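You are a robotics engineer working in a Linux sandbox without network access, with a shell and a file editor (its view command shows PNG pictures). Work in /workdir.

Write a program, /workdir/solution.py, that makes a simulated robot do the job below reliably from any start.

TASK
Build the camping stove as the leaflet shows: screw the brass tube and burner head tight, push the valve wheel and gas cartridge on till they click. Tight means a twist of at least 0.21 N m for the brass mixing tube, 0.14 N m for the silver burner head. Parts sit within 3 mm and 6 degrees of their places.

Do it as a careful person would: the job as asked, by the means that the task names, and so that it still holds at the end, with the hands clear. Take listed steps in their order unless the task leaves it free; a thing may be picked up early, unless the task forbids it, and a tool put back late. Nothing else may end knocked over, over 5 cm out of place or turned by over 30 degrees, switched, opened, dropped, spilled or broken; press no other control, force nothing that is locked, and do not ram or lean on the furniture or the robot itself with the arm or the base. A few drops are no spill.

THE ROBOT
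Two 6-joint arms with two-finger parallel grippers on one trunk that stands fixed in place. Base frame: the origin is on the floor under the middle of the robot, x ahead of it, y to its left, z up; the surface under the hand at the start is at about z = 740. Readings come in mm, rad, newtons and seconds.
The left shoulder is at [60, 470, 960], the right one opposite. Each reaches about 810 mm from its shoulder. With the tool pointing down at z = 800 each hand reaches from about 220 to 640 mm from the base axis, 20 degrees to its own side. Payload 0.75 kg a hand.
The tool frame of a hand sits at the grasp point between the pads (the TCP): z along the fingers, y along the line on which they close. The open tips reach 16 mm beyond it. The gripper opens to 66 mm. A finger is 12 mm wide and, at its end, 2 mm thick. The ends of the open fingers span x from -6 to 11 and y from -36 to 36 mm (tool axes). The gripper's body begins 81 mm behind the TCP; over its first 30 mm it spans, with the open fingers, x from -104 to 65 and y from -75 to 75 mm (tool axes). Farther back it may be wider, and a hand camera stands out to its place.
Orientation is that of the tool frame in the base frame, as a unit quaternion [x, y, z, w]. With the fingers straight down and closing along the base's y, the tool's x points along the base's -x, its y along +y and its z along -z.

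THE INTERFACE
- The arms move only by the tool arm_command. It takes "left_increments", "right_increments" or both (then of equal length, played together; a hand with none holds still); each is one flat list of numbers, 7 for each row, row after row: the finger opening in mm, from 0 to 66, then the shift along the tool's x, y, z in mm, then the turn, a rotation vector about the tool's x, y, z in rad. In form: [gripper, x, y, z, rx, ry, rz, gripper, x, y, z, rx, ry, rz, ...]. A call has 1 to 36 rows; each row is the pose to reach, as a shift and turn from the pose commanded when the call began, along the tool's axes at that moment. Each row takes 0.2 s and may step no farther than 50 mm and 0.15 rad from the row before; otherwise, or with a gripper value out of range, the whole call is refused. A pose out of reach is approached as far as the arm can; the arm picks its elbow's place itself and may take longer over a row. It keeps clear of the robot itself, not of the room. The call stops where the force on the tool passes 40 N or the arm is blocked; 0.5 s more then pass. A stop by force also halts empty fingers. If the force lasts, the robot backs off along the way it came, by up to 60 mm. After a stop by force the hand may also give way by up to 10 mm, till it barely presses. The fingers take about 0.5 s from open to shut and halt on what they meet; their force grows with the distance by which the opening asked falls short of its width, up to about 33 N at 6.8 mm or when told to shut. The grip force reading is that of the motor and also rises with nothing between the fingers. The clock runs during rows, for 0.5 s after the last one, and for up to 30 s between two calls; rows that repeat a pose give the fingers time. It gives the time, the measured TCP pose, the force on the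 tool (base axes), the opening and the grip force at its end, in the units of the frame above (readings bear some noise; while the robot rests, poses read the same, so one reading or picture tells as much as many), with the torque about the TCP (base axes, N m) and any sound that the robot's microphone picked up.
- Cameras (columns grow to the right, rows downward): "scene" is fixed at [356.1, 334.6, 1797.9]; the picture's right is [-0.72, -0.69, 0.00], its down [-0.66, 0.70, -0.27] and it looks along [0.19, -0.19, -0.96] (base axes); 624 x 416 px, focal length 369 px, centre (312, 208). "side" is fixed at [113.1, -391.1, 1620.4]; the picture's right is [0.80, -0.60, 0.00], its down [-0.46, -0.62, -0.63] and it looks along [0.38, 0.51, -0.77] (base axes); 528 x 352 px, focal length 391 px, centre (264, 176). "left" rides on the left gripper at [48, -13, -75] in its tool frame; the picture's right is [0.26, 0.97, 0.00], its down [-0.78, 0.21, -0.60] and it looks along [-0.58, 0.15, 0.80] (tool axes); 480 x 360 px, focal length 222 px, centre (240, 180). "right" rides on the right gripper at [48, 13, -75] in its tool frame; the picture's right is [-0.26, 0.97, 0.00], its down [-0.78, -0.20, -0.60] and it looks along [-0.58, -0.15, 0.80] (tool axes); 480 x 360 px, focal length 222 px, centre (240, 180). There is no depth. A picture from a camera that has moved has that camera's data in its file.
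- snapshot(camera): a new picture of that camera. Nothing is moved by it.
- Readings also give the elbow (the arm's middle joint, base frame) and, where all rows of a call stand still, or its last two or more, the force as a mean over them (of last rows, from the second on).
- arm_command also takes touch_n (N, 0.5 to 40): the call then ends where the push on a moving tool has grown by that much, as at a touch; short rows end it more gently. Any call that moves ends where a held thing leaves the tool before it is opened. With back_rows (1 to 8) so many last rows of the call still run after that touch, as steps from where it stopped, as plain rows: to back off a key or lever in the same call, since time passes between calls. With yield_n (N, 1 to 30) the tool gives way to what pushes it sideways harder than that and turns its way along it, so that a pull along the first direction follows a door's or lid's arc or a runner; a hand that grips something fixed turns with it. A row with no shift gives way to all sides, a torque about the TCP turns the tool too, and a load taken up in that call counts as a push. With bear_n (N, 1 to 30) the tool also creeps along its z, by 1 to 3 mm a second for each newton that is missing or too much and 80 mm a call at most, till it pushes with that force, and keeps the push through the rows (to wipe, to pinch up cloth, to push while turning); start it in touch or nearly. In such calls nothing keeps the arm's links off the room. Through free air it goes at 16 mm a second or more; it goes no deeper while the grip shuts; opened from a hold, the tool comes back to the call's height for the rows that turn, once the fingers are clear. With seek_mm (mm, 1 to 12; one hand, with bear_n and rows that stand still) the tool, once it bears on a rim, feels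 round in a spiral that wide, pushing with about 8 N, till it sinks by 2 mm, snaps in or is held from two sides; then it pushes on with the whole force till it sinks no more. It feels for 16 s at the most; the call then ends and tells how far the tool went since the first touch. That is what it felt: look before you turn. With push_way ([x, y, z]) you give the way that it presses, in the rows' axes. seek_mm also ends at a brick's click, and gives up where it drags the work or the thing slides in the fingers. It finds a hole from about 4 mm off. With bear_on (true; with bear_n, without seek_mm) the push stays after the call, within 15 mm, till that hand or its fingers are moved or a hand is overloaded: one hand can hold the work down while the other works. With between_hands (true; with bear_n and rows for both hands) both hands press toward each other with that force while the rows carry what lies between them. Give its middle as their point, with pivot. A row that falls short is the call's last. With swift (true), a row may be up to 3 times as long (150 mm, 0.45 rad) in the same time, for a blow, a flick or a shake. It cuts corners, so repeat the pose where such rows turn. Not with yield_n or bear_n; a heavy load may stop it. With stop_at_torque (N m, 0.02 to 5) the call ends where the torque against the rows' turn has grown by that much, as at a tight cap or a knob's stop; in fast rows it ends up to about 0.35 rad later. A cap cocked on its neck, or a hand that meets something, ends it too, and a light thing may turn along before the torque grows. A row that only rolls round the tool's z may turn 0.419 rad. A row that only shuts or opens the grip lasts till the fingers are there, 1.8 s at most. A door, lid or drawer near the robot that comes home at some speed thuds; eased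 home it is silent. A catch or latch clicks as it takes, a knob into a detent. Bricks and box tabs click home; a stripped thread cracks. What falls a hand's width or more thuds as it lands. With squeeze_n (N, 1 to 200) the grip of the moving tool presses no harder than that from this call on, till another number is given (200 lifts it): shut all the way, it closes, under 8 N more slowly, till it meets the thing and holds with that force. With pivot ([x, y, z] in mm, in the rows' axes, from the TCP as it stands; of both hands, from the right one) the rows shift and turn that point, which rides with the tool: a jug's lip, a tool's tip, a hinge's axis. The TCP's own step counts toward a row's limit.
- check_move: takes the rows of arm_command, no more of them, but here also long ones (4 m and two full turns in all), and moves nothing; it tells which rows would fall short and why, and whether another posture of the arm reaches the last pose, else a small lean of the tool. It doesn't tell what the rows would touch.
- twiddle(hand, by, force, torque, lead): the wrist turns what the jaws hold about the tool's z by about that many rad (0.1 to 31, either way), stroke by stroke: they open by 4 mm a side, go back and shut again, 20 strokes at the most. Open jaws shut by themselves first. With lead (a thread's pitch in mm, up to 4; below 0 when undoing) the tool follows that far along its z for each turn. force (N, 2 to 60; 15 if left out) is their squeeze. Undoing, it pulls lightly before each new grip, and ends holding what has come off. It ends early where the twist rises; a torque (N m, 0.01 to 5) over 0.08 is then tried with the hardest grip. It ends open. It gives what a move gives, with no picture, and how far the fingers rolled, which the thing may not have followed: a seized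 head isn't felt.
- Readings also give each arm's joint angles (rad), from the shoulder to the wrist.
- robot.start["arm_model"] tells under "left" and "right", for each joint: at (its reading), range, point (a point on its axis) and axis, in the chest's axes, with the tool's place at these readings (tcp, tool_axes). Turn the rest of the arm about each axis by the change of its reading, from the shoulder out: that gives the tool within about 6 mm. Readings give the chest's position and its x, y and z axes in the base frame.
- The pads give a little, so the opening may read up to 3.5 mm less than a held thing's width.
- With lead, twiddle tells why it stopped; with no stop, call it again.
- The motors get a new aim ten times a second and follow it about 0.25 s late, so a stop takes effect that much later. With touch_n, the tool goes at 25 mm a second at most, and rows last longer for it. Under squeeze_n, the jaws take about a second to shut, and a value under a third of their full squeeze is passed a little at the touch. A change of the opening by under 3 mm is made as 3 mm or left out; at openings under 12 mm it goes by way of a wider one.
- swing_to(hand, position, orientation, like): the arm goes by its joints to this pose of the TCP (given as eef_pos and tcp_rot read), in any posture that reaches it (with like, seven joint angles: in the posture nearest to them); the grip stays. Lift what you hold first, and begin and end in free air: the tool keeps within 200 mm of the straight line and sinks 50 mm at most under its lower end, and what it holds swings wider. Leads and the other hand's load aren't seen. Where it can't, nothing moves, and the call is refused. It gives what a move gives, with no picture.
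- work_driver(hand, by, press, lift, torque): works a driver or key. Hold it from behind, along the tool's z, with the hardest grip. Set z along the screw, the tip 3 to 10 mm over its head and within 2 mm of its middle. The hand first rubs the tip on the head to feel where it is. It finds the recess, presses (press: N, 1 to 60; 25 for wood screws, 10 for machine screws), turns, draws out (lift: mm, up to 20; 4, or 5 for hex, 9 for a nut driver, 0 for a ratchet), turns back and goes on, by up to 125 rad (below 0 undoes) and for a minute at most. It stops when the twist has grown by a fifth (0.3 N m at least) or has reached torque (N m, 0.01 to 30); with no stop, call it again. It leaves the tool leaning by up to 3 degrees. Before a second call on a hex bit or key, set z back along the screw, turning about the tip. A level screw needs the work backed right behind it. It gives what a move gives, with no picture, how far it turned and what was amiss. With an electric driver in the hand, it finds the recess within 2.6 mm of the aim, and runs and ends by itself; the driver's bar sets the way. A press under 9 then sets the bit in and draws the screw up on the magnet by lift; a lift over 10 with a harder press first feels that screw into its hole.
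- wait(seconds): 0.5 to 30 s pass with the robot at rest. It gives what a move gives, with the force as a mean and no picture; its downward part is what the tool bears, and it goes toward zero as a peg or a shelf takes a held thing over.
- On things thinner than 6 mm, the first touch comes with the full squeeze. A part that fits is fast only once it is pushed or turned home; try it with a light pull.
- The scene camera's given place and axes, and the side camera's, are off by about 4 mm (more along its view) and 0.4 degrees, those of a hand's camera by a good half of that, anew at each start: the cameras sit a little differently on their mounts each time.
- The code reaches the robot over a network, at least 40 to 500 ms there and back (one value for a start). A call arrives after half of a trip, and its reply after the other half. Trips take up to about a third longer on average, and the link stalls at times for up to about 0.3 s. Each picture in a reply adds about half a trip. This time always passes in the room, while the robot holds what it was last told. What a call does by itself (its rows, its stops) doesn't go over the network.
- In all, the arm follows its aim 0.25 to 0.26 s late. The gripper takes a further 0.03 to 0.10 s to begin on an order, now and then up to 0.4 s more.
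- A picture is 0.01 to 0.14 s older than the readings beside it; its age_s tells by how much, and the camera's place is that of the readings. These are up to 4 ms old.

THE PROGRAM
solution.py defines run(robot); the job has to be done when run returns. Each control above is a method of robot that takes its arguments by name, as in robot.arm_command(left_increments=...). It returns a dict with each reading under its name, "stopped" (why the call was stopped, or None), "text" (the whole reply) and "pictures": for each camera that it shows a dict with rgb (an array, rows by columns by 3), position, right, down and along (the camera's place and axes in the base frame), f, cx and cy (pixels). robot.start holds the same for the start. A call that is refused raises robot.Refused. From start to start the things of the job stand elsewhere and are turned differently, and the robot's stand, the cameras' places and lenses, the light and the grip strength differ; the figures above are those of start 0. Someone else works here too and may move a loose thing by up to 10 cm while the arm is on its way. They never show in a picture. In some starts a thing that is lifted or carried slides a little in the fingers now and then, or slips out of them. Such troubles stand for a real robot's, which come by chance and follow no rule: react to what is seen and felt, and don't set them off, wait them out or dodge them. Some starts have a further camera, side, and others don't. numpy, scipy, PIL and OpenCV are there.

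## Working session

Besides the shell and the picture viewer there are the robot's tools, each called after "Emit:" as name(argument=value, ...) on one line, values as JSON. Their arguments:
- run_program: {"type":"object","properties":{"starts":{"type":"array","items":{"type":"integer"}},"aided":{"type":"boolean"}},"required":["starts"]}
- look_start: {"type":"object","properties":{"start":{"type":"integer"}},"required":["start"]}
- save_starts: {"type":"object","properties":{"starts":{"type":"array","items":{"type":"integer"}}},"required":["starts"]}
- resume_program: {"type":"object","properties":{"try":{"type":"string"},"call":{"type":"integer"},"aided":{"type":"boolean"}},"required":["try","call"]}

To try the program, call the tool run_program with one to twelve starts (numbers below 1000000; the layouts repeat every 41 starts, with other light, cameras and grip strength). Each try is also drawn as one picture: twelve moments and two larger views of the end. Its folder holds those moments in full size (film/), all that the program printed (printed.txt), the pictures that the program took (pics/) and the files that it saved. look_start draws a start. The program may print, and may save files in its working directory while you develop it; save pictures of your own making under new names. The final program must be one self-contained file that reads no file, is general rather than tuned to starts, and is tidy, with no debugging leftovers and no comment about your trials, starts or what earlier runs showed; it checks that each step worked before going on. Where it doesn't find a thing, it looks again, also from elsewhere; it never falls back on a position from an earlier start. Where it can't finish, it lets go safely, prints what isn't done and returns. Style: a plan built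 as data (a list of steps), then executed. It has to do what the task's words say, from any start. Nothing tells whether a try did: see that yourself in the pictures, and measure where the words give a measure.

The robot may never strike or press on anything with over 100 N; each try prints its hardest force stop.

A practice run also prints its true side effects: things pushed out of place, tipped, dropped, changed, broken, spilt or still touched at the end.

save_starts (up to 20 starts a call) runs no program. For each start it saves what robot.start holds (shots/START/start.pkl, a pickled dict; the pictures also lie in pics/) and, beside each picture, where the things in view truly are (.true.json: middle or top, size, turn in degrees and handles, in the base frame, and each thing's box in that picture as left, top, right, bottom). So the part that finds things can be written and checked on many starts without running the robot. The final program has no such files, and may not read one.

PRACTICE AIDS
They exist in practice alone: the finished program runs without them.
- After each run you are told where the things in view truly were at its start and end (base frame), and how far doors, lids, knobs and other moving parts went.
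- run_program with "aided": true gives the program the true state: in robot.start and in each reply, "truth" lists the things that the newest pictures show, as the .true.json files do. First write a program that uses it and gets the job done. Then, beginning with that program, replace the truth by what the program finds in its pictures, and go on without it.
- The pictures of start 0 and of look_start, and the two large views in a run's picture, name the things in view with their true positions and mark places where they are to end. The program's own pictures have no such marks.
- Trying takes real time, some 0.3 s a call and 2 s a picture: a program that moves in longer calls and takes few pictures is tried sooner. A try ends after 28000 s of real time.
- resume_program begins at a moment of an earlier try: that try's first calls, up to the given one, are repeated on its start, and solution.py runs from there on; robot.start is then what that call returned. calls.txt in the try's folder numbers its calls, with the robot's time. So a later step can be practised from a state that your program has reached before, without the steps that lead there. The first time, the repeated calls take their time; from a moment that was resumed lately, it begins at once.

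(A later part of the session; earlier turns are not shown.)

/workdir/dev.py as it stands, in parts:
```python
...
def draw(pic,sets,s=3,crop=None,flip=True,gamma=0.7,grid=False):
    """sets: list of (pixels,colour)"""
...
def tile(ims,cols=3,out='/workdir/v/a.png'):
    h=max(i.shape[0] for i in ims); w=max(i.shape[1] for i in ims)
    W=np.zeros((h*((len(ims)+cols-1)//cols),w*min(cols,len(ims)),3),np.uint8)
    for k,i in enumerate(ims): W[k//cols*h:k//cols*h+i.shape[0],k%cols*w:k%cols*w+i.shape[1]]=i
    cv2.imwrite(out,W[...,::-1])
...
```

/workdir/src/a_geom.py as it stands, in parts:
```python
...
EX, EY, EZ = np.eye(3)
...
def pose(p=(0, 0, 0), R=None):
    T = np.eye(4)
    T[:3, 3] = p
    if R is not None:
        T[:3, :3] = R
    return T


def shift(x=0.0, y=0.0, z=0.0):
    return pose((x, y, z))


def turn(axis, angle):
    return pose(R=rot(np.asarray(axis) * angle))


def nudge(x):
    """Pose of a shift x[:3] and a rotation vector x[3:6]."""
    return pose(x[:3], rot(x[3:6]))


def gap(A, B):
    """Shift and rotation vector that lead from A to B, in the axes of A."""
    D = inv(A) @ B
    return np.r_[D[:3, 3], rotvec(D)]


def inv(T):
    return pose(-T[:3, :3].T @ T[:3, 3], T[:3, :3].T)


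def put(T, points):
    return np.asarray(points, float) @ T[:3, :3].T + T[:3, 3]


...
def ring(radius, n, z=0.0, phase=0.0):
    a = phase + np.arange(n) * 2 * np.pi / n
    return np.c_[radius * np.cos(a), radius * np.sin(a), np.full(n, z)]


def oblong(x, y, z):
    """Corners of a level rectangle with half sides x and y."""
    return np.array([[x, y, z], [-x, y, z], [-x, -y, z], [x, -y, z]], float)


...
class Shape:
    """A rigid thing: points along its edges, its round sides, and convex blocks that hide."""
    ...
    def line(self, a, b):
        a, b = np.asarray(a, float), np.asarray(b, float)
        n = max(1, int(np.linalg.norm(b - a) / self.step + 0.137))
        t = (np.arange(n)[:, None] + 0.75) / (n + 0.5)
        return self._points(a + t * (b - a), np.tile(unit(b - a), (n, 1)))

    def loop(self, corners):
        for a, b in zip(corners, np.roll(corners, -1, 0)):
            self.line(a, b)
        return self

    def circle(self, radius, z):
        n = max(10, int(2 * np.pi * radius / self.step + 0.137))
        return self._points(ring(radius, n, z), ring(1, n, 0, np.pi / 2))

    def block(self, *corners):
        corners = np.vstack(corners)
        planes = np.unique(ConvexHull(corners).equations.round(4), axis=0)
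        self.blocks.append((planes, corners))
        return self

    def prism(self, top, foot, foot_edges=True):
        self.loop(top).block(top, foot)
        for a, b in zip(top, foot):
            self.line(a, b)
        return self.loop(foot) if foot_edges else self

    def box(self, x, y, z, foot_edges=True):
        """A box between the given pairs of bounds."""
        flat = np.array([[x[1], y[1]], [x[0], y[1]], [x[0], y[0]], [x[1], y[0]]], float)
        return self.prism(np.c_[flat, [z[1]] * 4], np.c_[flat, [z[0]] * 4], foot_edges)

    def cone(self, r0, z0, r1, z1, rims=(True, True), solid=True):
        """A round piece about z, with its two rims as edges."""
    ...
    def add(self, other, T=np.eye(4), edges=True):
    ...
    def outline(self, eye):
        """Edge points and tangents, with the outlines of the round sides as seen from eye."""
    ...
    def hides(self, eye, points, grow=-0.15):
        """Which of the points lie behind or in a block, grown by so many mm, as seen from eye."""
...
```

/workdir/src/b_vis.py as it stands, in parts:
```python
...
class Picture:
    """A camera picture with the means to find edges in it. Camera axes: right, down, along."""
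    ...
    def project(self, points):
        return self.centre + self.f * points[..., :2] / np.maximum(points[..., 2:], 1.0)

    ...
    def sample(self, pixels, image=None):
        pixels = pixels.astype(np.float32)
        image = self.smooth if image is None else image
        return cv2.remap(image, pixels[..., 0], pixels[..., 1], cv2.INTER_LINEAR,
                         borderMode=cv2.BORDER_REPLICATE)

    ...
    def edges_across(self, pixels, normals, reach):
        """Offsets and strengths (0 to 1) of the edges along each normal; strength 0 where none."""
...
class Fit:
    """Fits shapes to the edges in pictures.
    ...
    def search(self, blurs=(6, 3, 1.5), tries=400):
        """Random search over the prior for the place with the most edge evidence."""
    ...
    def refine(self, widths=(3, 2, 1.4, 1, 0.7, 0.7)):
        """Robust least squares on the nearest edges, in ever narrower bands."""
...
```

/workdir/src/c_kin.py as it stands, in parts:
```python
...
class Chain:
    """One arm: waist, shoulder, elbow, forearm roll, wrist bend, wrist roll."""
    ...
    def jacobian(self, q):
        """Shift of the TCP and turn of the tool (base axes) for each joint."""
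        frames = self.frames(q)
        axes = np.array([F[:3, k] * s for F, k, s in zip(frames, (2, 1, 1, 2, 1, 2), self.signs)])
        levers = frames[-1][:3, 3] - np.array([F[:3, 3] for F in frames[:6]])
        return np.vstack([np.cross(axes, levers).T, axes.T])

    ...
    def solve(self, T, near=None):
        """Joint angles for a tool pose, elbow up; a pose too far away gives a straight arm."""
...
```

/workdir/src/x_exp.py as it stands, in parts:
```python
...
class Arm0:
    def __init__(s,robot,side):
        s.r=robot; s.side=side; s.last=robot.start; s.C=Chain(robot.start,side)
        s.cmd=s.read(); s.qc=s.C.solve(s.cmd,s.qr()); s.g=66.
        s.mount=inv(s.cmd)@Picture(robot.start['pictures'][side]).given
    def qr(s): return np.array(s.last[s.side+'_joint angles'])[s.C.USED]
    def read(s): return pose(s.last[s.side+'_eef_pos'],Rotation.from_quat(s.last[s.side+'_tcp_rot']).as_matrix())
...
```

```bash
cd /workdir; python3 - <<'E'
exec(open('/workdir/dev.py').read())
np.set_printoptions(precision=2,suppress=True,linewidth=170)
for run in ('005_start37','005_start18'):
  st,L=pickle.load(open(f'/workdir/runs/{run}/log.pkl','rb'))
  E=[];W=[];JJ=[];TA=[]
  for kind,tag,side,qc,r in L:
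    if kind!='move' or side!='left': continue
    C=Chain(st,side); q=np.array(r[side+'_joint angles'])[C.USED]
    w=np.r_[np.array(r[side+'_wrist_force'])/1000,r[side+'_moment']]
    tau=C.jacobian(q).T@w
    E.append(q-qc);TA.append(tau)
    if tag in('j0','j1','j4') and run=='005_start37': 
        j=int(tag[1]); 
        print(tag,'%.1f'%(qc[j]*1000),((q-qc)*1000).round(0),tau)
  E=np.array(E);TA=np.array(TA)
  K=np.linalg.lstsq(np.c_[E,np.ones(len(E))],TA,rcond=None)[0]
  print(K, (TA-np.c_[E,np.ones(len(E))]@K).std(0))
E
```

```text
j0 747.7 [-3.  2. -8. -2.  4.  2.] [-0.01 -1.41 -2.43  0.06 -0.91  0.03]
j0 753.7 [-5.  2. -3. -2. -2.  2.] [-0.41 -0.47 -2.18 -0.12 -1.12  0.03]
j0 759.7 [-4.  2. -3. -2. -2.  2.] [-0.27 -1.06 -2.02 -0.05 -0.94  0.02]
j0 765.7 [-3.  2. -1. -2. -2.  2.] [-0.24  0.11 -0.36 -0.03 -0.37  0.  ]
j0 771.7 [-1.  2. -1. -2. -2.  3.] [ 0.05 -0.49 -0.59  0.11 -0.23  0.02]
j0 777.7 [-1.  2. -1. -2. -2.  3.] [-0.14 -0.1   0.28 -0.02  0.15  0.01]
j0 771.7 [ 3.  2. -1. -2.  0.  2.] [ 0.25  0.37  0.45  0.22 -0.04  0.06]
j0 765.7 [ 4.  2. -1. -2.  0.  2.] [-0.03  0.81  1.47  0.1   0.55  0.03]
j0 759.7 [ 3.  2. -3. -2.  0.  2.] [0.57 0.65 1.85 0.33 0.91 0.03]
j0 753.7 [ 2.  2. -3. -2.  0.  2.] [0.19 0.91 2.66 0.2  1.34 0.05]
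j0 747.7 [ 2.  4. -3. -2.  0.  0.] [ 0.06 -0.26 -0.05  0.12  0.03  0.03]
j0 741.7 [ 3.  4. -3. -2.  0.  0.] [0.05 0.3  1.18 0.11 0.76 0.04]
j0 735.7 [ 2.  4. -3. -2.  0.  0.] [-0.22  0.07 -0.1  -0.06 -0.17  0.01]
j0 729.7 [ 3.  4. -3. -2.  0.  0.] [-0.   -0.01  0.26  0.04  0.14  0.01]
j0 723.7 [ 2.  4. -3. -2.  0.  0.] [ 0.25 -0.09 -0.09  0.15 -0.09  0.  ]
j0 717.7 [ 3.  4. -3. -2.  0.  0.] [ 0.19 -0.05 -0.01  0.11 -0.03 -0.01]
j0 723.7 [-3.  4. -3. -2.  0.  0.] [-0.56 -0.93 -2.3  -0.21 -1.17 -0.01]
j0 729.7 [-6.  4. -3. -2.  0.  2.] [ 0.07 -0.55 -1.48  0.05 -0.8   0.01]
j0 735.7 [-5.  4. -3. -2.  0.  2.] [-0.53  0.1   0.09 -0.14 -0.04  0.02]
j0 741.7 [-5.  4. -3. -2.  0.  2.] [-0.07  0.13  0.51  0.05  0.28 -0.  ]
j1 384.4 [-4. -2.  1. -2. -3.  2.] [-0.27 -1.23 -2.42 -0.07 -0.98 -0.  ]
j1 390.4 [-4. -8.  2.  0. -2. -5.] [ 0.32 -0.5   1.1   0.04  0.96 -0.02]
j1 396.4 [-4. -7.  1.  0.  4. -5.] [ 0.08  0.56  3.06 -0.01  1.73 -0.04]
j1 402.4 [-4. -9.  1.  0.  4. -5.] [-0.01 -0.24  1.38 -0.04  1.31 -0.03]
j1 408.4 [ -4. -10.   1.  -3.  -2.   0.] [-0.52 -1.27 -0.2  -0.09  0.65  0.04]
j1 414.4 [-4. -6.  1. -2. -2.  0.] [ 0.14  0.36  2.04  0.04  1.09 -0.04]
j1 408.4 [-4. -0.  1. -2. -2.  0.] [-0.3  -0.89 -0.8  -0.03  0.05  0.05]
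j1 402.4 [-4.  6.  1. -2.  2.  0.] [-0.17  1.04  2.82 -0.01  1.37  0.02]
j1 396.4 [-4. 12.  1. -2.  2.  0.] [-0.19  1.74  2.34 -0.21  0.69 -0.07]
j1 390.4 [-4. 18. -1. -2.  0.  0.] [-0.18  0.84 -1.51  0.04 -1.26  0.03]
j1 384.4 [-4. 24. -1. -2.  4.  2.] [-0.31  2.66  1.53 -0.02 -0.29  0.03]
j1 378.4 [-4. 23. -1. -2.  5.  2.] [-0.23  1.97 -0.15 -0.16 -1.09 -0.05]
j1 372.4 [-2. 24. -1. -2.  5.  2.] [-0.01  1.4  -0.89 -0.08 -1.23 -0.05]
j1 366.4 [-2. 23. -1. -2.  5.  2.] [-0.23  2.46  0.51 -0.15 -0.88 -0.01]
j1 360.4 [-2. 24. -3. -2.  5.  2.] [-0.24  2.81  0.69 -0.14 -0.95 -0.03]
j1 354.4 [-2. 25. -3. -2.  5.  2.] [-0.03  2.49  0.64 -0.07 -0.84 -0.03]
j1 360.4 [-2. 19. -3. -2.  2.  2.] [ 0.02  0.95 -1.79 -0.07 -1.52 -0.06]
j1 366.4 [-2. 13. -3. -2.  5.  2.] [-0.48  1.15  0.53 -0.31 -0.33 -0.02]
j1 372.4 [-2.  5. -3. -2.  5.  2.] [ 0.1   0.14 -0.71 -0.07 -0.38 -0.03]
j1 378.4 [-2. -1. -3. -2.  7.  2.] [-0.27  0.16  1.93 -0.1   1.45  0.01]
j4 1197.6 [-2.  6. -5. -5. -6. -2.] [-0.23 -0.56 -1.61 -0.19 -1.01 -0.03]
j4 1203.6 [-2.  6. -5. -3. -3. -2.] [-0.26 -0.33 -0.63 -0.18 -0.5  -0.03]
j4 1209.6 [-2.  6. -5.  0.  1. -2.] [-0.15  0.    0.09 -0.16 -0.12 -0.05]
j4 1215.6 [-2.  6. -5.  0. -5. -2.] [ 0.29  0.02  0.29  0.03 -0.   -0.04]
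j4 1221.6 [-2.  6. -5. -3. -4.  2.] [-0.07  0.43  0.9   0.04  0.27 -0.01]
j4 1227.6 [-2.  6. -5. -2.  1.  2.] [-0.04  0.68  2.07 -0.14  0.97 -0.03]
j4 1221.6 [-2.  6. -5. -2.  3.  2.] [-0.07 -0.15 -0.72 -0.14 -0.26 -0.03]
j4 1215.6 [-2.  6. -5.  0.  9.  2.] [ 0.15 -0.14  0.74 -0.06  0.71 -0.05]
j4 1209.6 [-2.  6. -5.  0. 12.  2.] [-0.3   1.01  2.91 -0.16  1.77  0.01]
j4 1203.6 [-2.  6. -5. -5. 11.  3.] [ 0.05  0.36  1.26  0.01  0.94 -0.  ]
j4 1197.6 [-2.  6. -5. -3. 10.  0.] [-0.13  0.05  0.71 -0.16  0.7  -0.07]
j4 1191.6 [-2.  6. -5. -2. 14.  0.] [-0.33  0.46  1.48 -0.26  1.07 -0.06]
j4 1185.6 [-2.  6. -5. -3.  3.  0.] [ 0.16 -0.93 -1.86  0.16 -0.75  0.01]
j4 1179.6 [-2.  6. -5. -3.  7.  2.] [-0.02  0.45  1.31 -0.1   0.94 -0.05]
j4 1173.6 [-2.  6. -6. -2.  8.  2.] [ 0.32 -0.33  0.83 -0.    0.96 -0.04]
j4 1167.6 [-2.  6. -6. -2.  7.  2.] [-0.11 -0.24  0.7  -0.14  0.82 -0.01]
j4 1173.6 [-2.  6. -3. -2. -5.  2.] [ 0.1  -0.82 -2.59 -0.03 -1.29 -0.  ]
j4 1179.6 [-2.  6. -3. -3. -4.  3.] [-0.05 -0.12 -1.54  0.06 -1.27 -0.01]
j4 1185.6 [-2.  6. -3. -2.  3.  3.] [ 0.41  0.51  0.36  0.09 -0.17 -0.01]
j4 1191.6 [-2.  6. -3. -2. -3.  3.] [-0.31  0.14 -0.91 -0.16 -0.8   0.  ]
[[  16.23   12.05  -35.12   16.72  -10.22   -2.37]
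 [   6.68   60.14 -102.72   -4.07 -100.44   -0.14]
 [  -8.32  152.54  308.89   -1.5   146.33   -1.4 ]
 [  -1.23  -22.    -62.96    4.71  -55.87    1.72]
 [  -0.5    92.22  280.46   -3.75  174.11   -1.15]
 [   8.94  -24.56  -85.63    1.08  -43.59    3.03]
 [  -0.07    0.21    1.08    0.05    0.63   -0.  ]] [0.34 0.58 1.36 0.14 0.71 0.03]
[[   0.53   13.2   -13.3    18.83    4.32   -3.26]
 [  19.27   50.3  -122.61   -1.01 -122.81    0.73]
 [  26.67  125.19  202.23    4.28   89.27    0.08]
 [  -7.54  -61.34 -175.01   10.89 -124.66    1.59]
 [   4.86   86.8   247.14    7.03  160.24    0.68]
 [  11.57  -47.75 -146.17   -0.57  -88.45    1.86]
 [  -0.02    0.      0.7    -0.      0.48   -0.  ]] [0.34 0.78 1.63 0.14 0.97 0.03]
```

```bash
cd /workdir; cat >> dev.py <<'E'
def readpose(r,side): return pose(r[side+'_eef_pos'],Rotation.from_quat(r[side+'_tcp_rot']).as_matrix())
def logpics(run,tags=None):
    st,L=pickle.load(open(f'/workdir/runs/{run}/log.pkl','rb')); out=[]
    for kind,tag,side,qc,r in L:
        if kind=='pic' and (tags is None or tag in tags):
            p=Picture(r['pictures'][side]); p.tag,p.side,p.r,p.qc,p.st,p.run=tag,side,r,qc,st,run
            if side in('left','right'): p.gap=r[side+'_finger_gap']; p.tool=readpose(r,side)
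            out.append(p)
    return out
def truthof(r):
    T={}
    for t in r['truth']: T.setdefault(t['name'].split()[-1],[]).append(t)
    return T
np.set_printoptions(precision=2,suppress=True,linewidth=170)
E
python3 - <<'E'
exec(open('/workdir/dev.py').read())
# nominal mount
M={'left':[],'right':[]}; ims={}
P={}
for s in range(40):
  d=pickle.load(open(f'/workdir/shots/{s}/start.pkl','rb'))
  for side in M:
    p=Picture(d['pictures'][side]); M[side].append(inv(readpose(d,side))@p.given); P.setdefault(side,[]).append(p)
out=[]
for side in M:
    m=np.mean(M[side],0); print(side,m[:3].round(4).tolist(),np.std(M[side],0)[:3,3])
    for sg in (1,-1):
        zs,xs=np.meshgrid(np.arange(-80,25,.125),np.arange(-45,25,.125))
        X=np.stack([xs,sg*33+0*xs,zs],-1)
        uv=P[side][0].project(put(inv(m),X))
        im=np.median([p.sample(uv) for p in P[side]],0)
        im=(255*(im/255)**.45).astype(np.uint8)
        for z in range(-80,25,10): cv2.line(im,((z+80)*8,0),((z+80)*8,560),(255,0,255) if z==0 else (0,120,255),1); cv2.putText(im,str(z),((z+80)*8,12),0,.5,(255,255,0))
        for x in range(-40,25,10): cv2.line(im,(0,(x+45)*8),(840,(x+45)*8),(255,0,255) if x==0 else (0,120,255),1); cv2.putText(im,str(x),(0,(x+45)*8),0,.5,(255,255,0))
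        out.append(im)
tile(out,2)
tile([draw(p,[],1,flip=False,gamma=.5) for p in logpics('005_start37',['finger'])[:6]],3,'v/b.png')
print([p.gap for p in logpics('005_start37',['finger'])])
E
```

```text
left [[0.2561, -0.776, -0.5764, 47.6267], [0.9666, 0.2054, 0.1529, -12.6531], [-0.0003, -0.5964, 0.8027, -74.6422]] [0.23 0.17 0.16]
right [[-0.2566, -0.7759, -0.5763, 47.6375], [0.9665, -0.206, -0.1529, 12.6933], [-0.0001, -0.5962, 0.8028, -74.5028]] [0.35 0.38 0.18]
[66.0, 40.0, 20.0, 2.0, 0.0, 66.0, 40.0, 20.0, 2.0, 0.0, 66.0]
```

View /workdir/v/a.png

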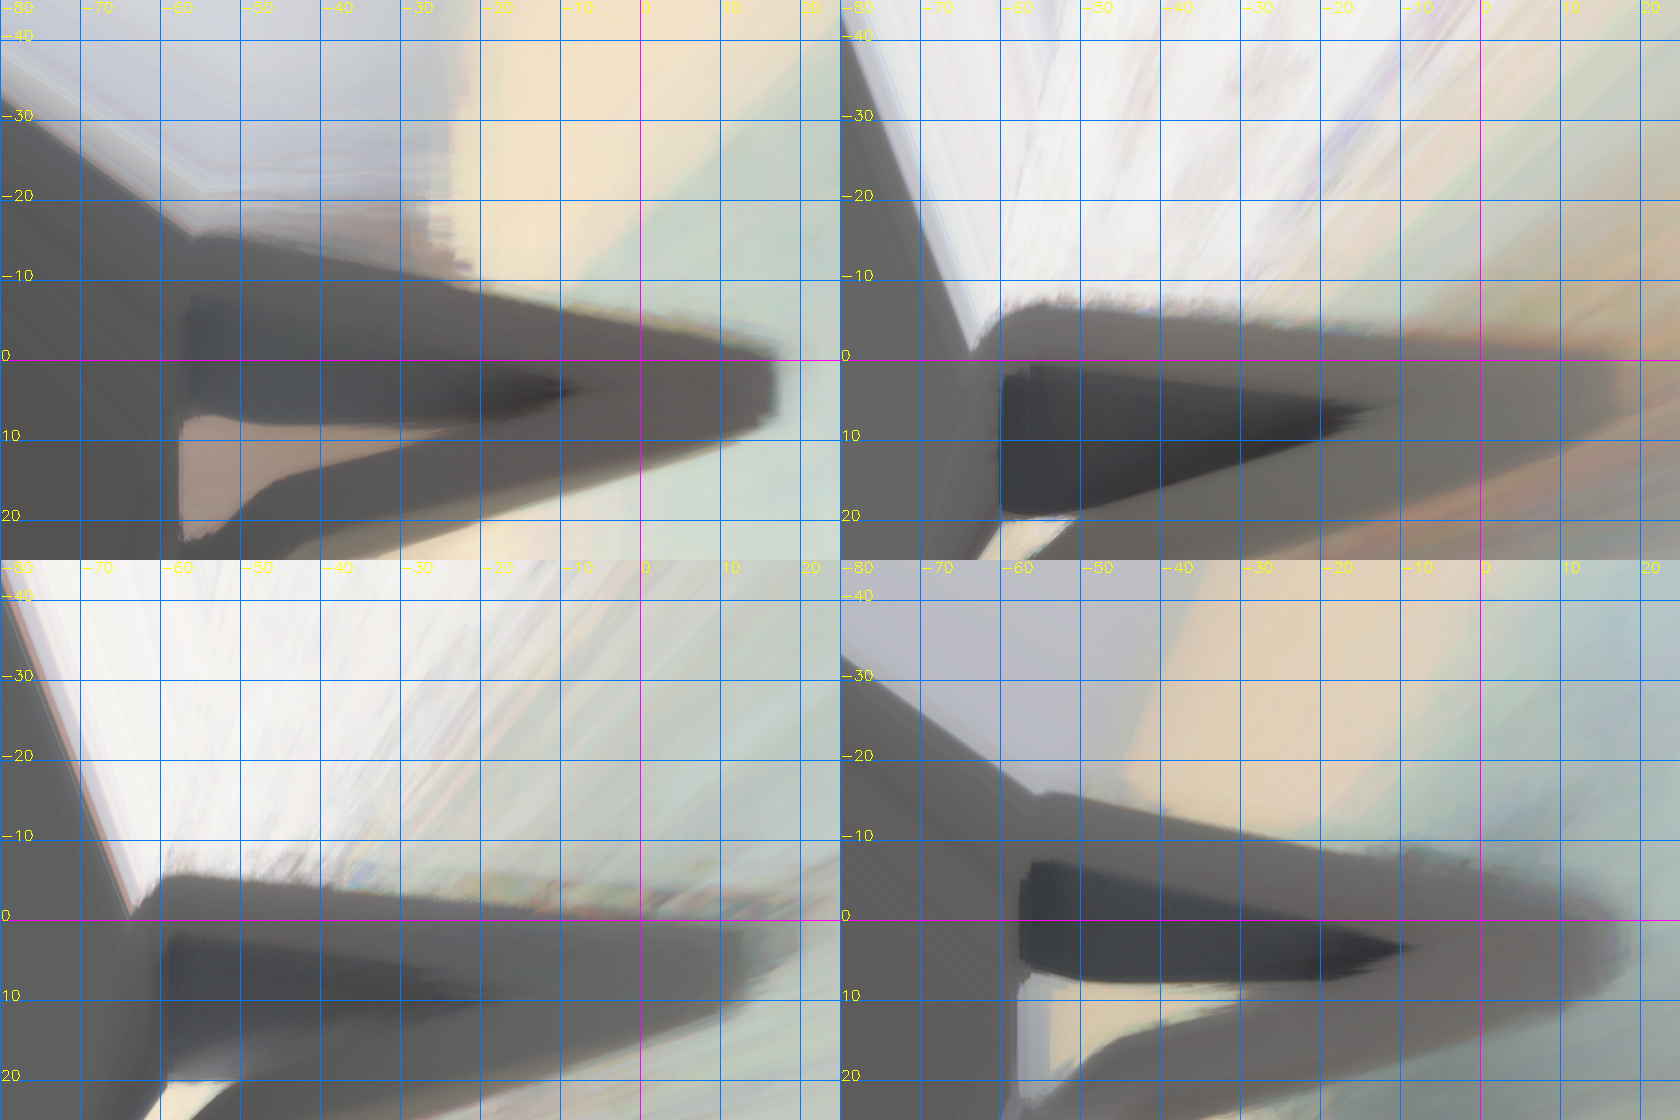

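View /workdir/v/b.png

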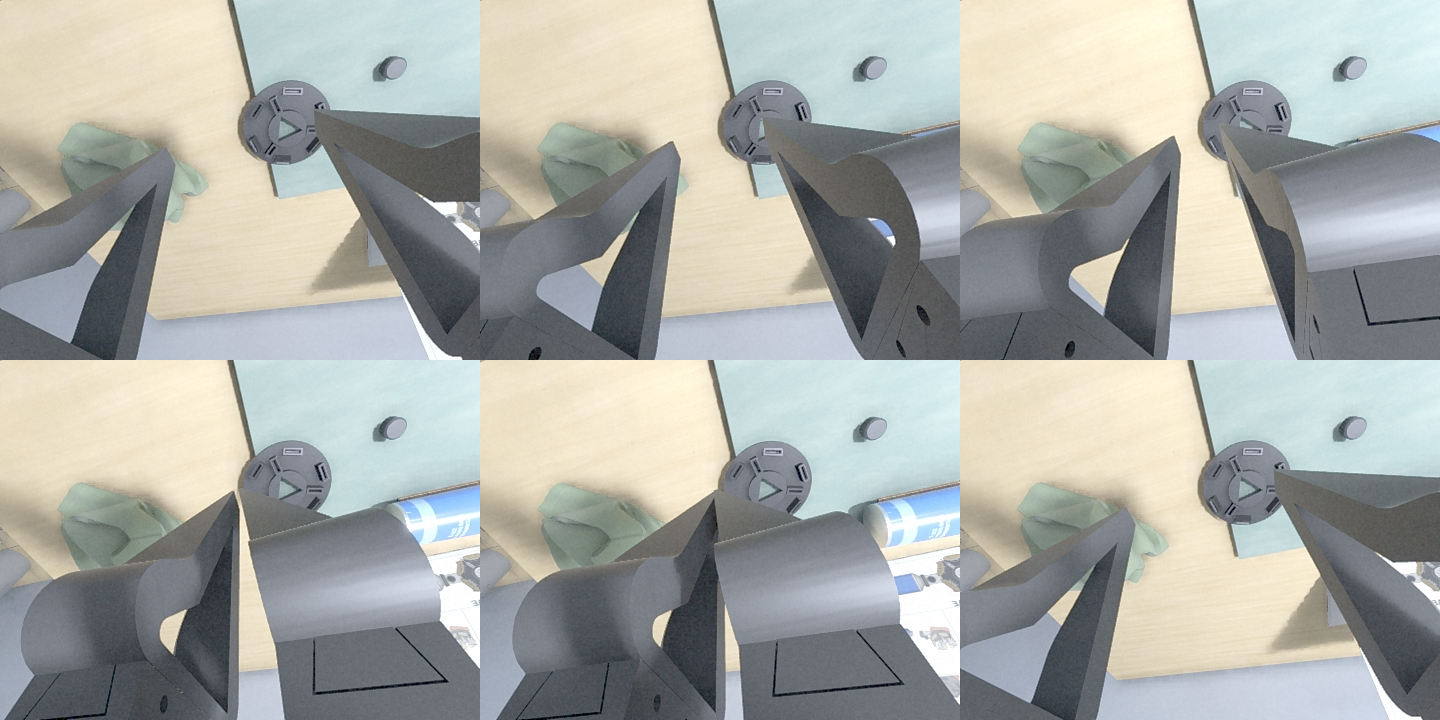

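```bash
cd /workdir; cat > ba.py <<'E'
exec(open('/workdir/dev.py').read())
MOUNT={s:pose((47.63,-12.67*k,-74.57),Rotation.from_matrix(np.array([[.2563*k,-.776,-.5764],[.9666,.2057*k,.1529*k],[0,-.5963,.8027]])).as_matrix()) for s,k in(('left',1),('right',-1))}
def ba(build,P,free,views,widths=(3,2,1.5,1,1,.7,.7,.7),psd=3.,verbose=True):
    """views: dicts with pic,key(shape variant),T(cam<-shape),grp(pose group or None),sd(6),screens"""
    P=dict(P); P0=dict(P); grps=sorted({v['grp'] for v in views},key=str); gi={g:i for i,g in enumerate(grps)}
    n=len(free); N=n+6*len(grps); tot=np.zeros((len(grps),6))
    for width in widths:
        keys={v['key'] for v in views}
        S={k:build(P,k) for k in keys}; SP={k:[build({**P,f:P[f]+1e-4},k) for f in free] for k in keys}
        terms=[]
        for v in views:
            pic,T=v['pic'],v['T']; sh=S[v['key']]; eye=inv(T)[:3,3]
            pts,tan=sh.outline(eye); loc=put(T,pts); px=pic.project(loc)
            keep=(loc[:,2]>15)&(px>4).all(1)&(px<pic.size-5).all(1)
            if not v.get('nohide'): keep[keep]=~sh.hides(eye,pts[keep])
            for o,Sx,m in v.get('screens',[]):
                b=inv(Sx); keep[keep]=~o.hides(b[:3,3],put(b,loc[keep]),m)
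            px=px[keep]; al=pic.project(put(T,pts[keep]+.01*tan[keep]))-px; nr=al[:,::-1]*[1,-1]/np.linalg.norm(al,axis=1)[:,None]
            v['px']=px
            if len(px)<3: continue
            J=np.zeros((len(px),N))
            for i,s2 in enumerate(SP[v['key']]):
                p2=s2.outline(eye)[0]
                if len(p2)==len(pts): J[:,i]=((pic.project(put(T,p2[keep]))-px)*nr).sum(1)/1e-4
            g=n+6*gi[v['grp']]
            for i in range(6):
                d=np.zeros(6); d[i]=1e-5
                J[:,g+i]=((pic.project(put(T@nudge(d),pts[keep]))-px)*nr).sum(1)/1e-5
            wh,stg=pic.edges_across(px,nr,np.ceil(2.5*width+1))
            terms.append((wh,stg,J,v,np.minimum(1,sh.step*pic.f/loc[keep,2]/3)))
        sd=np.r_[[psd]*n,np.concatenate([next(v['sd'] for v in views if v['grp']==g) for g in grps])]
        x0=np.r_[[P[f]-P0[f] for f in free],tot.ravel()]
        step=np.zeros(N)
        for _ in range(5):
            H=np.diag(1/sd**2); g=-x0/sd**2
            for wh,stg,J,v,dens in terms:
                like=(stg*np.exp(-.5*((wh-(J@step)[:,None])/width)**2))**2; t=like.sum(1)+1e-9; sh_=t/(t+.1); w=sh_*.3/width**2*dens
                m=(like*wh).sum(1)/t
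                H+=J.T@(w[:,None]*J); g=g+J.T@(w*m); v['sup']=sh_.mean(); v['share']=sh_; v['rms']=np.sqrt((sh_*(m-J@step)**2).sum()/sh_.sum())
            step=np.linalg.solve(H,g)
        for i,f in enumerate(free): P[f]+=step[i]
        ds=step[n:].reshape(-1,6); tot+=ds
        for v in views: v['T']=v['T']@nudge(ds[gi[v['grp']]])
    e=np.sqrt(np.diag(np.linalg.inv(H)))
    if verbose:
        print(', '.join(f'{f}={P[f]:.2f}'+(f'(+-{e[i]:.1f})' if e[i]>.15 else '') for i,f in enumerate(free)))
        print('sup',np.array([v.get('sup',0) for v in views])[:40],'rms',np.mean([v.get('rms',0) for v in views]).round(2))
    return P,tot
def showv(views,cols=3,s=600,crop='auto',out='/workdir/v/a.png',gamma=.7,flip=True):
    tile([draw(v['pic'],[(v['px'][v['share']>.5],(0,255,0)),(v['px'][v['share']<=.5],(255,0,255))],s,crop,gamma=gamma,flip=flip) for v in views],cols,out)
E
cat > ba_finger.py <<'E'
exec(open('/workdir/ba.py').read())
def build(P,g):
    S=Shape(2.0)
    for k in (1,-1):
        f=lambda x,y,z:(x,k*(g/2+y),z)
        yi=lambda z:P['y0']+P['sl']/70*(P['z0']-z)
        z0=P['z0']
        S.line(f(P['x1'],yi(z0),z0),f(P['x2'],yi(z0),z0))
        S.line(f(P['x1'],yi(z0),z0),f(P['xb1'],yi(-48),-48))
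        S.line(f(P['x2'],yi(z0),z0),f(P['xb2'],yi(-20),-20))
        S.line(f(P['x2o'],P['yt'],z0),f(P['xo'],P['yo'],-20))
        S.line(f(P['xw'],yi(P['zw']),P['zw']),f(P['xw1'],yi(-48),-48))
    return S
P=dict(y0=0.3,sl=6.8,z0=16.5,x1=-1,x2=8,xb1=-23.5,xb2=17,x2o=8,yt=2,xo=17,yo=22,xw=1,zw=-5,xw1=-14)
views=[]
for run in('005_start37','005_start18'):
    for p in logpics(run,['finger']):
        if p.gap>30: views.append(dict(pic=p,key=p.gap,T=inv(MOUNT[p.side]),grp=(run,p.side),sd=[1,1,1,.003,.003,.003],nohide=1))
if __name__=='__main__':
    P,tot=ba(build,P,list(P),views,widths=(.1,))
    showv(views[:6],3,1.3,None,gamma=.5,flip=False)
E
python3 ba_finger.py
```

```text
y0=0.23, sl=7.10(+-0.2), z0=17.36(+-0.6), x1=-0.47(+-0.5), x2=7.80(+-0.5), xb1=-24.30(+-0.6), xb2=16.90(+-0.5), x2o=7.81(+-0.5), yt=1.40(+-1.3), xo=16.85(+-0.6), yo=22.73(+-1.3), xw=1.01(+-1.1), zw=-5.00(+-2.8), xw1=-14.54(+-0.6)
sup [0.01 0.03 0.02 0.15 0.02 0.   0.01 0.   0.13 0.15] rms 0.06
```

View /workdir/v/a.png

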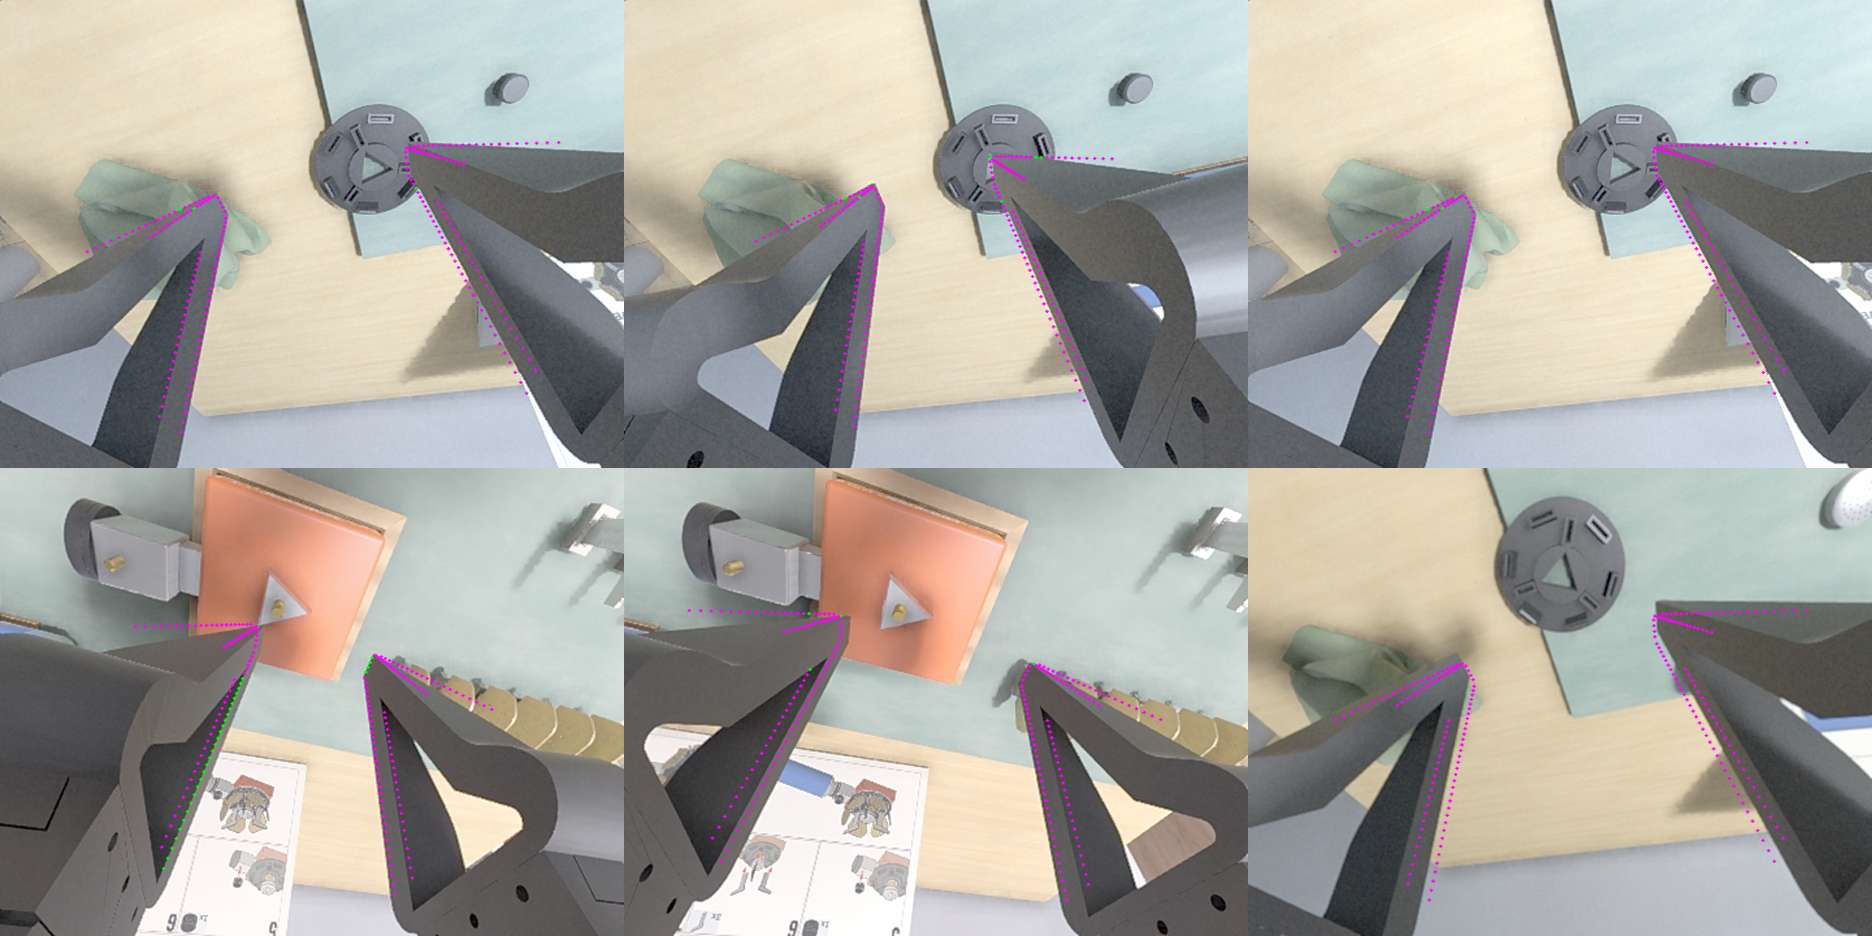

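```bash
cd /workdir; cat > t.py <<'E'
exec(open('/workdir/ba_finger.py').read().split("if __name__")[0])
P.update(xo=15,yo=22)
none=lambda T:[]
def init(vs,P):
    for g in {v['grp'] for v in vs}:
        w=[v for v in vs if v['grp']==g]; M=MOUNT[w[0]['pic'].side]
        f=Fit([(v['pic'],build(P,v['key']),none) for v in w],lambda x:[inv(M@nudge(x))]*len(w),[1.5,1.5,1.5,.005,.005,.005]).search((5,3)).refine((4,3,2))
        for v in w: v['T']=inv(M@nudge(f.x)); v['sd']=[1.5,1.5,1.5,.005,.005,.005]
for s in range(0,40,1):
  d=pickle.load(open(f'/workdir/shots/{s}/start.pkl','rb'))
  for side in('left','right'):
    p=Picture(d['pictures'][side]); p.side=side
    views.append(dict(pic=p,key=66.,grp=(s,side),nohide=1))
init(views,P)
P,tot=ba(build,P,list(P),views,widths=(5,4,3,2,1.5,1,1))
for k in range(3):
    init(views,P)
    X=np.array([gap(MOUNT[v['pic'].side],inv(v['T'])) for v in views[10:]])
    # hold the mean mount at its nominal value
    good=[v for v in views]
    for side in('left','right'):
        Y=[gap(MOUNT[side],inv(v['T'])) for v in views[10:] if v['pic'].side==side]
        print(side,np.median(Y,0)*[1,1,1,57,57,57],np.std(Y,0)*[1,1,1,57,57,57])
    P,tot=ba(build,P,list(P),views,widths=(2,1.5,1,1,.7))
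print({k:round(float(v),2) for k,v in P.items()})
showv(views[:6],3,1.3,None,gamma=.5,flip=False)
E
time python3 t.py
```

```text
y0=0.55, sl=5.80, z0=16.85(+-0.3), x1=-1.71(+-0.2), x2=8.62(+-0.2), xb1=-22.74(+-0.3), xb2=20.43(+-0.2), x2o=8.76(+-0.2), yt=0.57(+-0.5), xo=17.02(+-0.2), yo=14.27(+-0.5), xw=1.36(+-1.0), zw=-5.12(+-2.9), xw1=-12.80(+-0.3)
sup [0.8  0.78 0.81 0.82 0.85 0.8  0.82 0.79 0.8  0.85 0.85 0.83 0.86 0.77 0.85 0.82 0.85 0.86 0.86 0.86 0.87 0.84 0.85 0.83 0.81 0.85 0.85 0.85 0.82 0.82 0.87 0.8  0.81
 0.85 0.79 0.86 0.87 0.87 0.83 0.87] rms 0.34
left [-0.    0.22 -1.57 -0.04  0.04 -0.24] [1.26 0.95 2.59 0.09 0.07 0.07]
right [-0.18  0.26 -1.   -0.04 -0.03  0.22] [1.52 1.1  2.33 0.07 0.09 0.09]
y0=0.70, sl=5.45, z0=17.43(+-0.3), x1=-1.87(+-0.2), x2=8.48(+-0.2), xb1=-22.58(+-0.2), xb2=20.43(+-0.2), x2o=8.85(+-0.2), yt=-0.16(+-0.4), xo=17.47(+-0.2), yo=12.77(+-0.3), xw=1.21(+-0.9), zw=-5.07(+-2.9), xw1=-12.67(+-0.2)
sup [0.78 0.71 0.79 0.78 0.83 0.78 0.75 0.78 0.73 0.83 0.83 0.82 0.84 0.74 0.84 0.79 0.83 0.85 0.84 0.84 0.86 0.83 0.83 0.8  0.79 0.83 0.83 0.83 0.8  0.78 0.84 0.77 0.79
 0.84 0.75 0.84 0.84 0.85 0.81 0.86] rms 0.28
left [-0.01  0.19 -1.44 -0.01  0.03 -0.28] [1.26 0.94 2.59 0.09 0.07 0.07]
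right [-0.18  0.23 -0.87 -0.01 -0.02  0.25] [1.52 1.08 2.34 0.08 0.09 0.09]
y0=0.78, sl=5.27, z0=17.83(+-0.3), x1=-1.99(+-0.2), x2=8.39(+-0.2), xb1=-22.52(+-0.2), xb2=20.40(+-0.2), x2o=8.83(+-0.2), yt=-0.38(+-0.4), xo=17.63(+-0.2), yo=12.33(+-0.3), xw=1.10(+-0.9), zw=-5.03(+-2.9), xw1=-12.63(+-0.2)
sup [0.78 0.7  0.79 0.77 0.82 0.78 0.73 0.78 0.72 0.82 0.82 0.82 0.85 0.74 0.83 0.79 0.83 0.85 0.85 0.84 0.86 0.83 0.83 0.8  0.79 0.83 0.83 0.84 0.8  0.78 0.84 0.77 0.79
 0.83 0.75 0.83 0.84 0.85 0.81 0.85] rms 0.29
left [-0.01  0.14 -1.34  0.    0.03 -0.29] [1.26 0.94 2.6  0.09 0.07 0.07]
right [-0.17  0.18 -0.76  0.01 -0.02  0.27] [1.52 1.08 2.34 0.08 0.09 0.09]
y0=0.82, sl=5.20, z0=18.06(+-0.3), x1=-2.04(+-0.2), x2=8.35(+-0.2), xb1=-22.54(+-0.2), xb2=20.41(+-0.2), x2o=8.81(+-0.2), yt=-0.44(+-0.4), xo=17.68(+-0.2), yo=12.24(+-0.3), xw=1.02(+-0.9), zw=-5.01(+-2.9), xw1=-12.65(+-0.2)
sup [0.77 0.7  0.79 0.77 0.82 0.78 0.73 0.78 0.72 0.82 0.83 0.82 0.85 0.74 0.84 0.79 0.83 0.85 0.85 0.84 0.86 0.83 0.82 0.8  0.79 0.83 0.82 0.84 0.8  0.78 0.84 0.77 0.79
 0.83 0.75 0.84 0.84 0.85 0.81 0.85] rms 0.29
{'y0': 0.82, 'sl': 5.2, 'z0': 18.06, 'x1': -2.04, 'x2': 8.35, 'xb1': -22.54, 'xb2': 20.41, 'x2o': 8.81, 'yt': -0.44, 'xo': 17.68, 'yo': 12.24, 'xw': 1.02, 'zw': -5.01, 'xw1': -12.65}
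real	0m45.661s
user	0m58.941s
sys	0m1.745s
```

View /workdir/v/a.png

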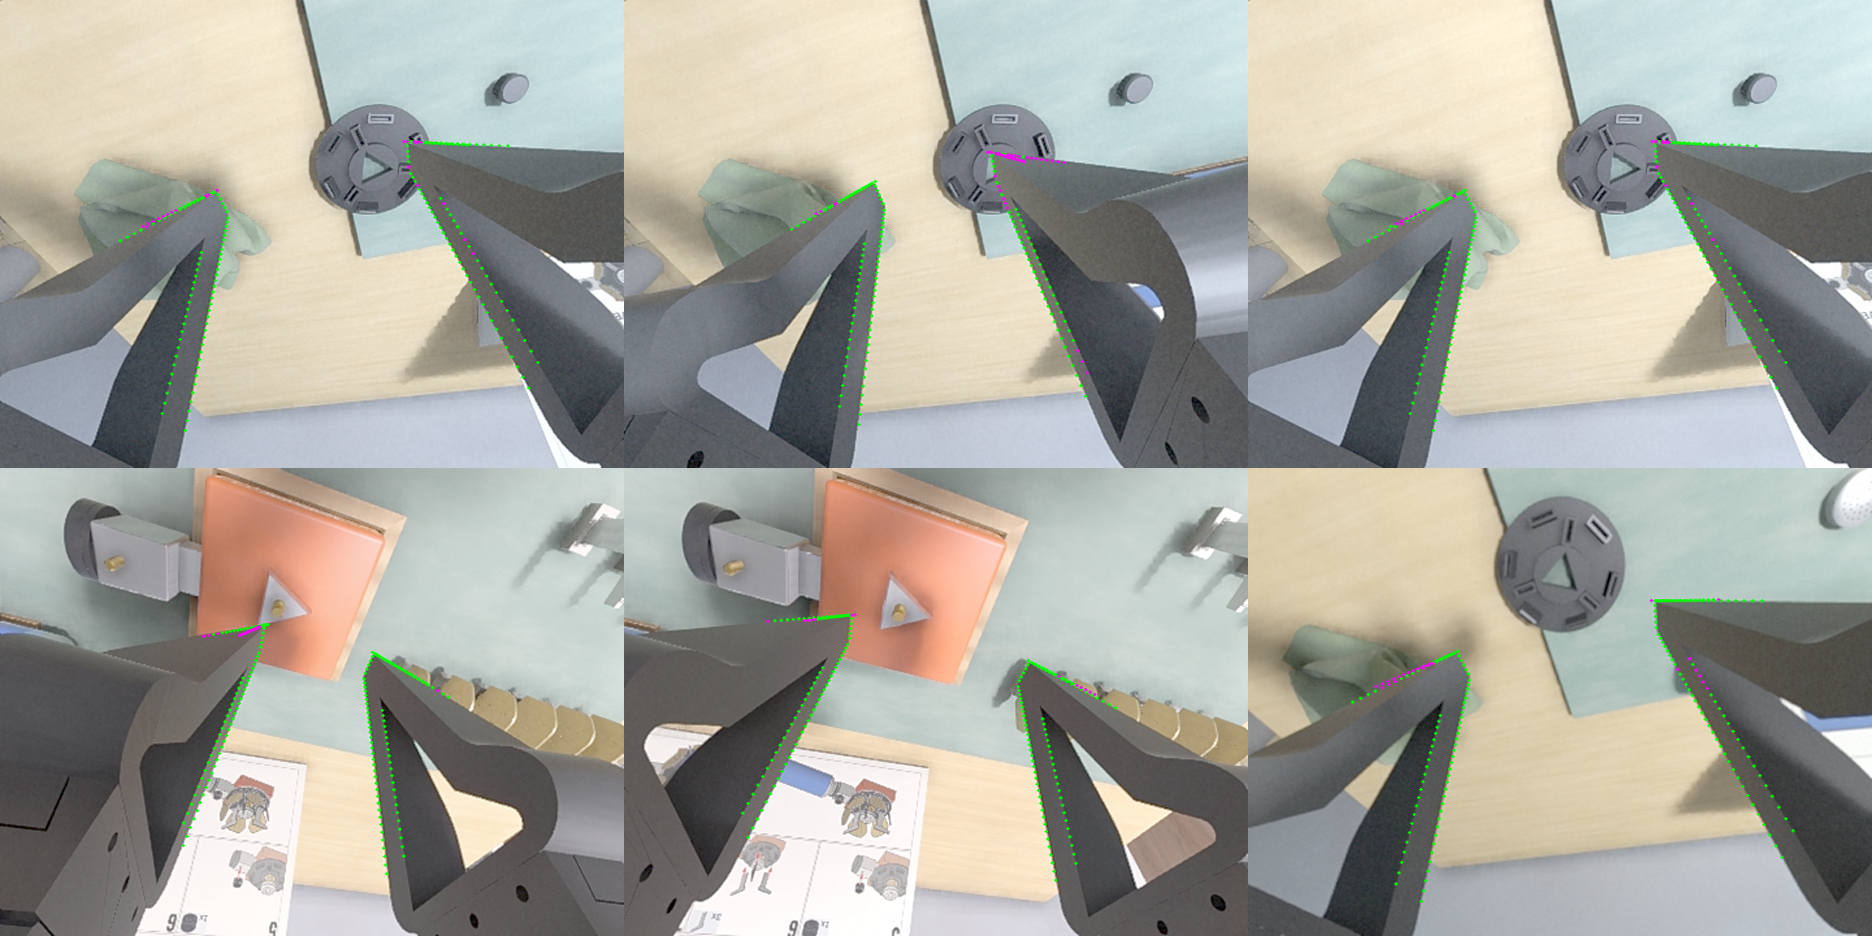

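```bash
cd /workdir; cat > ba_body.py <<'E'
exec(open('/workdir/ba.py').read())
def fingers(g):
    S=Shape()
    for k in(1,-1):
        m=np.array([1,k,1]); o=np.array([0,k*g/2,0])
        tip=[(-2.5,0,17.5),(9,0,17.5),(-2.5,2.5,17.5),(9,2.5,17.5)]
        S.block(np.array(tip+[(-26,5,-60),(26,4,-42),(-24,24,-60),(24,20,-42),(26,24,-70),(-24,5,-80)])*m+o)
        S.block(np.array([(x,y,z) for x in(-24,30) for y in(4,24) for z in(-46,-85)])*m+o)
    return S
def scr(p): return [(fingers(p.gap),inv(MOUNT[p.side]),2.5)]
def body(P,k=None):
    S=Shape(2.5); b=P['b']
    S.box((-b,b),(-b,b),(0,P['h']),False)
    o,i,nh=P['no'],P['ni'],P['nh']
    S.loop(oblong(o,o,nh)).loop(oblong(o,o,0)).loop(oblong(i,i,nh))
    for a in range(4):
        S.add(Shape().block(np.array([(x,y,z) for x in(-o,o) for y in(i,o) for z in(0,nh)])),turn(EZ,a*np.pi/2))
    for a,c in zip(oblong(o,o,0),oblong(o,o,nh)): S.line(a,c)
    S.prism(ring(P['tr'],3,P['th'],np.pi/2),ring(P['tr'],3,P['h'],np.pi/2))
    S.add(Shape(1.5).cone(P['sr'],P['th'],P['sr'],P['sh']))
    S.box((-P['kx'],P['kx']),(P['vy1'],-b),(P['kz0'],P['kz1']))
    S.box((-P['vx'],P['vx']),(P['vy0'],P['vy1']),(P['vz0'],P['vz1']))
    S.add(Shape(1.5).cone(P['mr'],P['vz1'],P['mr'],P['mh']),shift(y=P['my']))
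    S.add(Shape(2.5).cone(P['rr'],-P['vy0'],P['rr'],-P['ry']).circle(P['ri'],-P['ry']),shift(z=P['rz'])@turn(EX,np.pi/2))
    S.add(Shape(8).loop(oblong(165,440,0)+[0,-60,0]))
    return S
PB=dict(b=54,h=32,no=65,ni=55.5,nh=12,tr=21,th=40,sr=4,sh=62.5,kx=14,kz0=20,kz1=38,vx=16,vy0=-106,vy1=-68,vz0=17,vz1=48,mr=3,mh=60,my=-90,rr=21,ry=-121,rz=32.5,ri=16)
def origin(p):
    b=truthof(p.st)['board'][0]['centre']; return shift(b[0],b[1]+60,755)
def locate(p,S,T0,sd=(8,8,8,.07,.07,.07),blurs=(10,6,3,1.5),tries=1200):
    """T0: guess of cam<-shape; searched about the wrist"""
    Wr=inv(MOUNT[p.side])@shift(z=-100)
    s=scr(p)
    f=Fit([(p,S,lambda T:s)],lambda x:[Wr@nudge(x)@inv(Wr)@T0],sd).search(blurs,tries).refine()
    return f.place(f.x)[0],f
if __name__=='__main__':
    views=[];S=body(PB)
    for p in logpics('005_start37',['body','stem']):
        T,f=locate(p,S,inv(p.given)@origin(p))
        print(f.x*[1,1,1,57,57,57],f.support)
        views.append(dict(pic=p,key=0,T=T,grp=len(views),sd=[9,9,9,.1,.1,.1],screens=scr(p)))
    ba(body,PB,[],views,widths=(1,))
    showv([views[i] for i in(0,1,2,4,7,10,11,13,14)],3,1.3,None)
E
time python3 ba_body.py
```

```text
[-8.3   5.22 -1.94  1.11  2.23  1.87] [0.54]
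[-9.12  4.87 -3.46  1.39  2.03  0.71] [0.56]
[-5.21  6.33  1.22  1.47  0.44  1.87] [0.58]
[-6.18  4.25  0.58  0.8   0.83  1.99] [0.58]
[-4.95  0.4  -1.23 -0.42  0.8   0.95] [0.61]
[ 6.35  6.44 -0.9   1.44 -1.73  2.54] [0.63]
[-3.84  6.83 -0.65  1.38  1.2   1.89] [0.6]
[-8.95  1.79 -2.77 -0.07  2.25  2.24] [0.5]
[-7.52  0.47 -1.15 -0.47  1.21  1.45] [0.52]
[-5.79  5.39 -1.85  0.72  1.23  1.28] [0.58]
[-3.18 -0.68  1.6  -0.93  0.81  1.24] [0.46]
[-2.09 -4.29 -0.97 -1.54 -0.25  2.01] [0.51]
[-7.49  4.79 -3.83  1.55  2.53  2.41] [0.49]
[ 2.94 -4.5   0.51 -1.57 -1.57  2.63] [0.41]
[-5.08  5.21 -0.15  1.63  0.5   2.37] [0.46]
[-1.17  6.88 -1.87  1.37 -0.21  2.11] [0.54]

sup [0.65 0.63 0.66 0.67 0.69 0.71 0.72 0.59 0.61 0.65 0.54 0.58 0.58 0.49 0.54 0.61] rms 0.64
real	0m12.371s
user	0m12.101s
sys	0m0.483s
```

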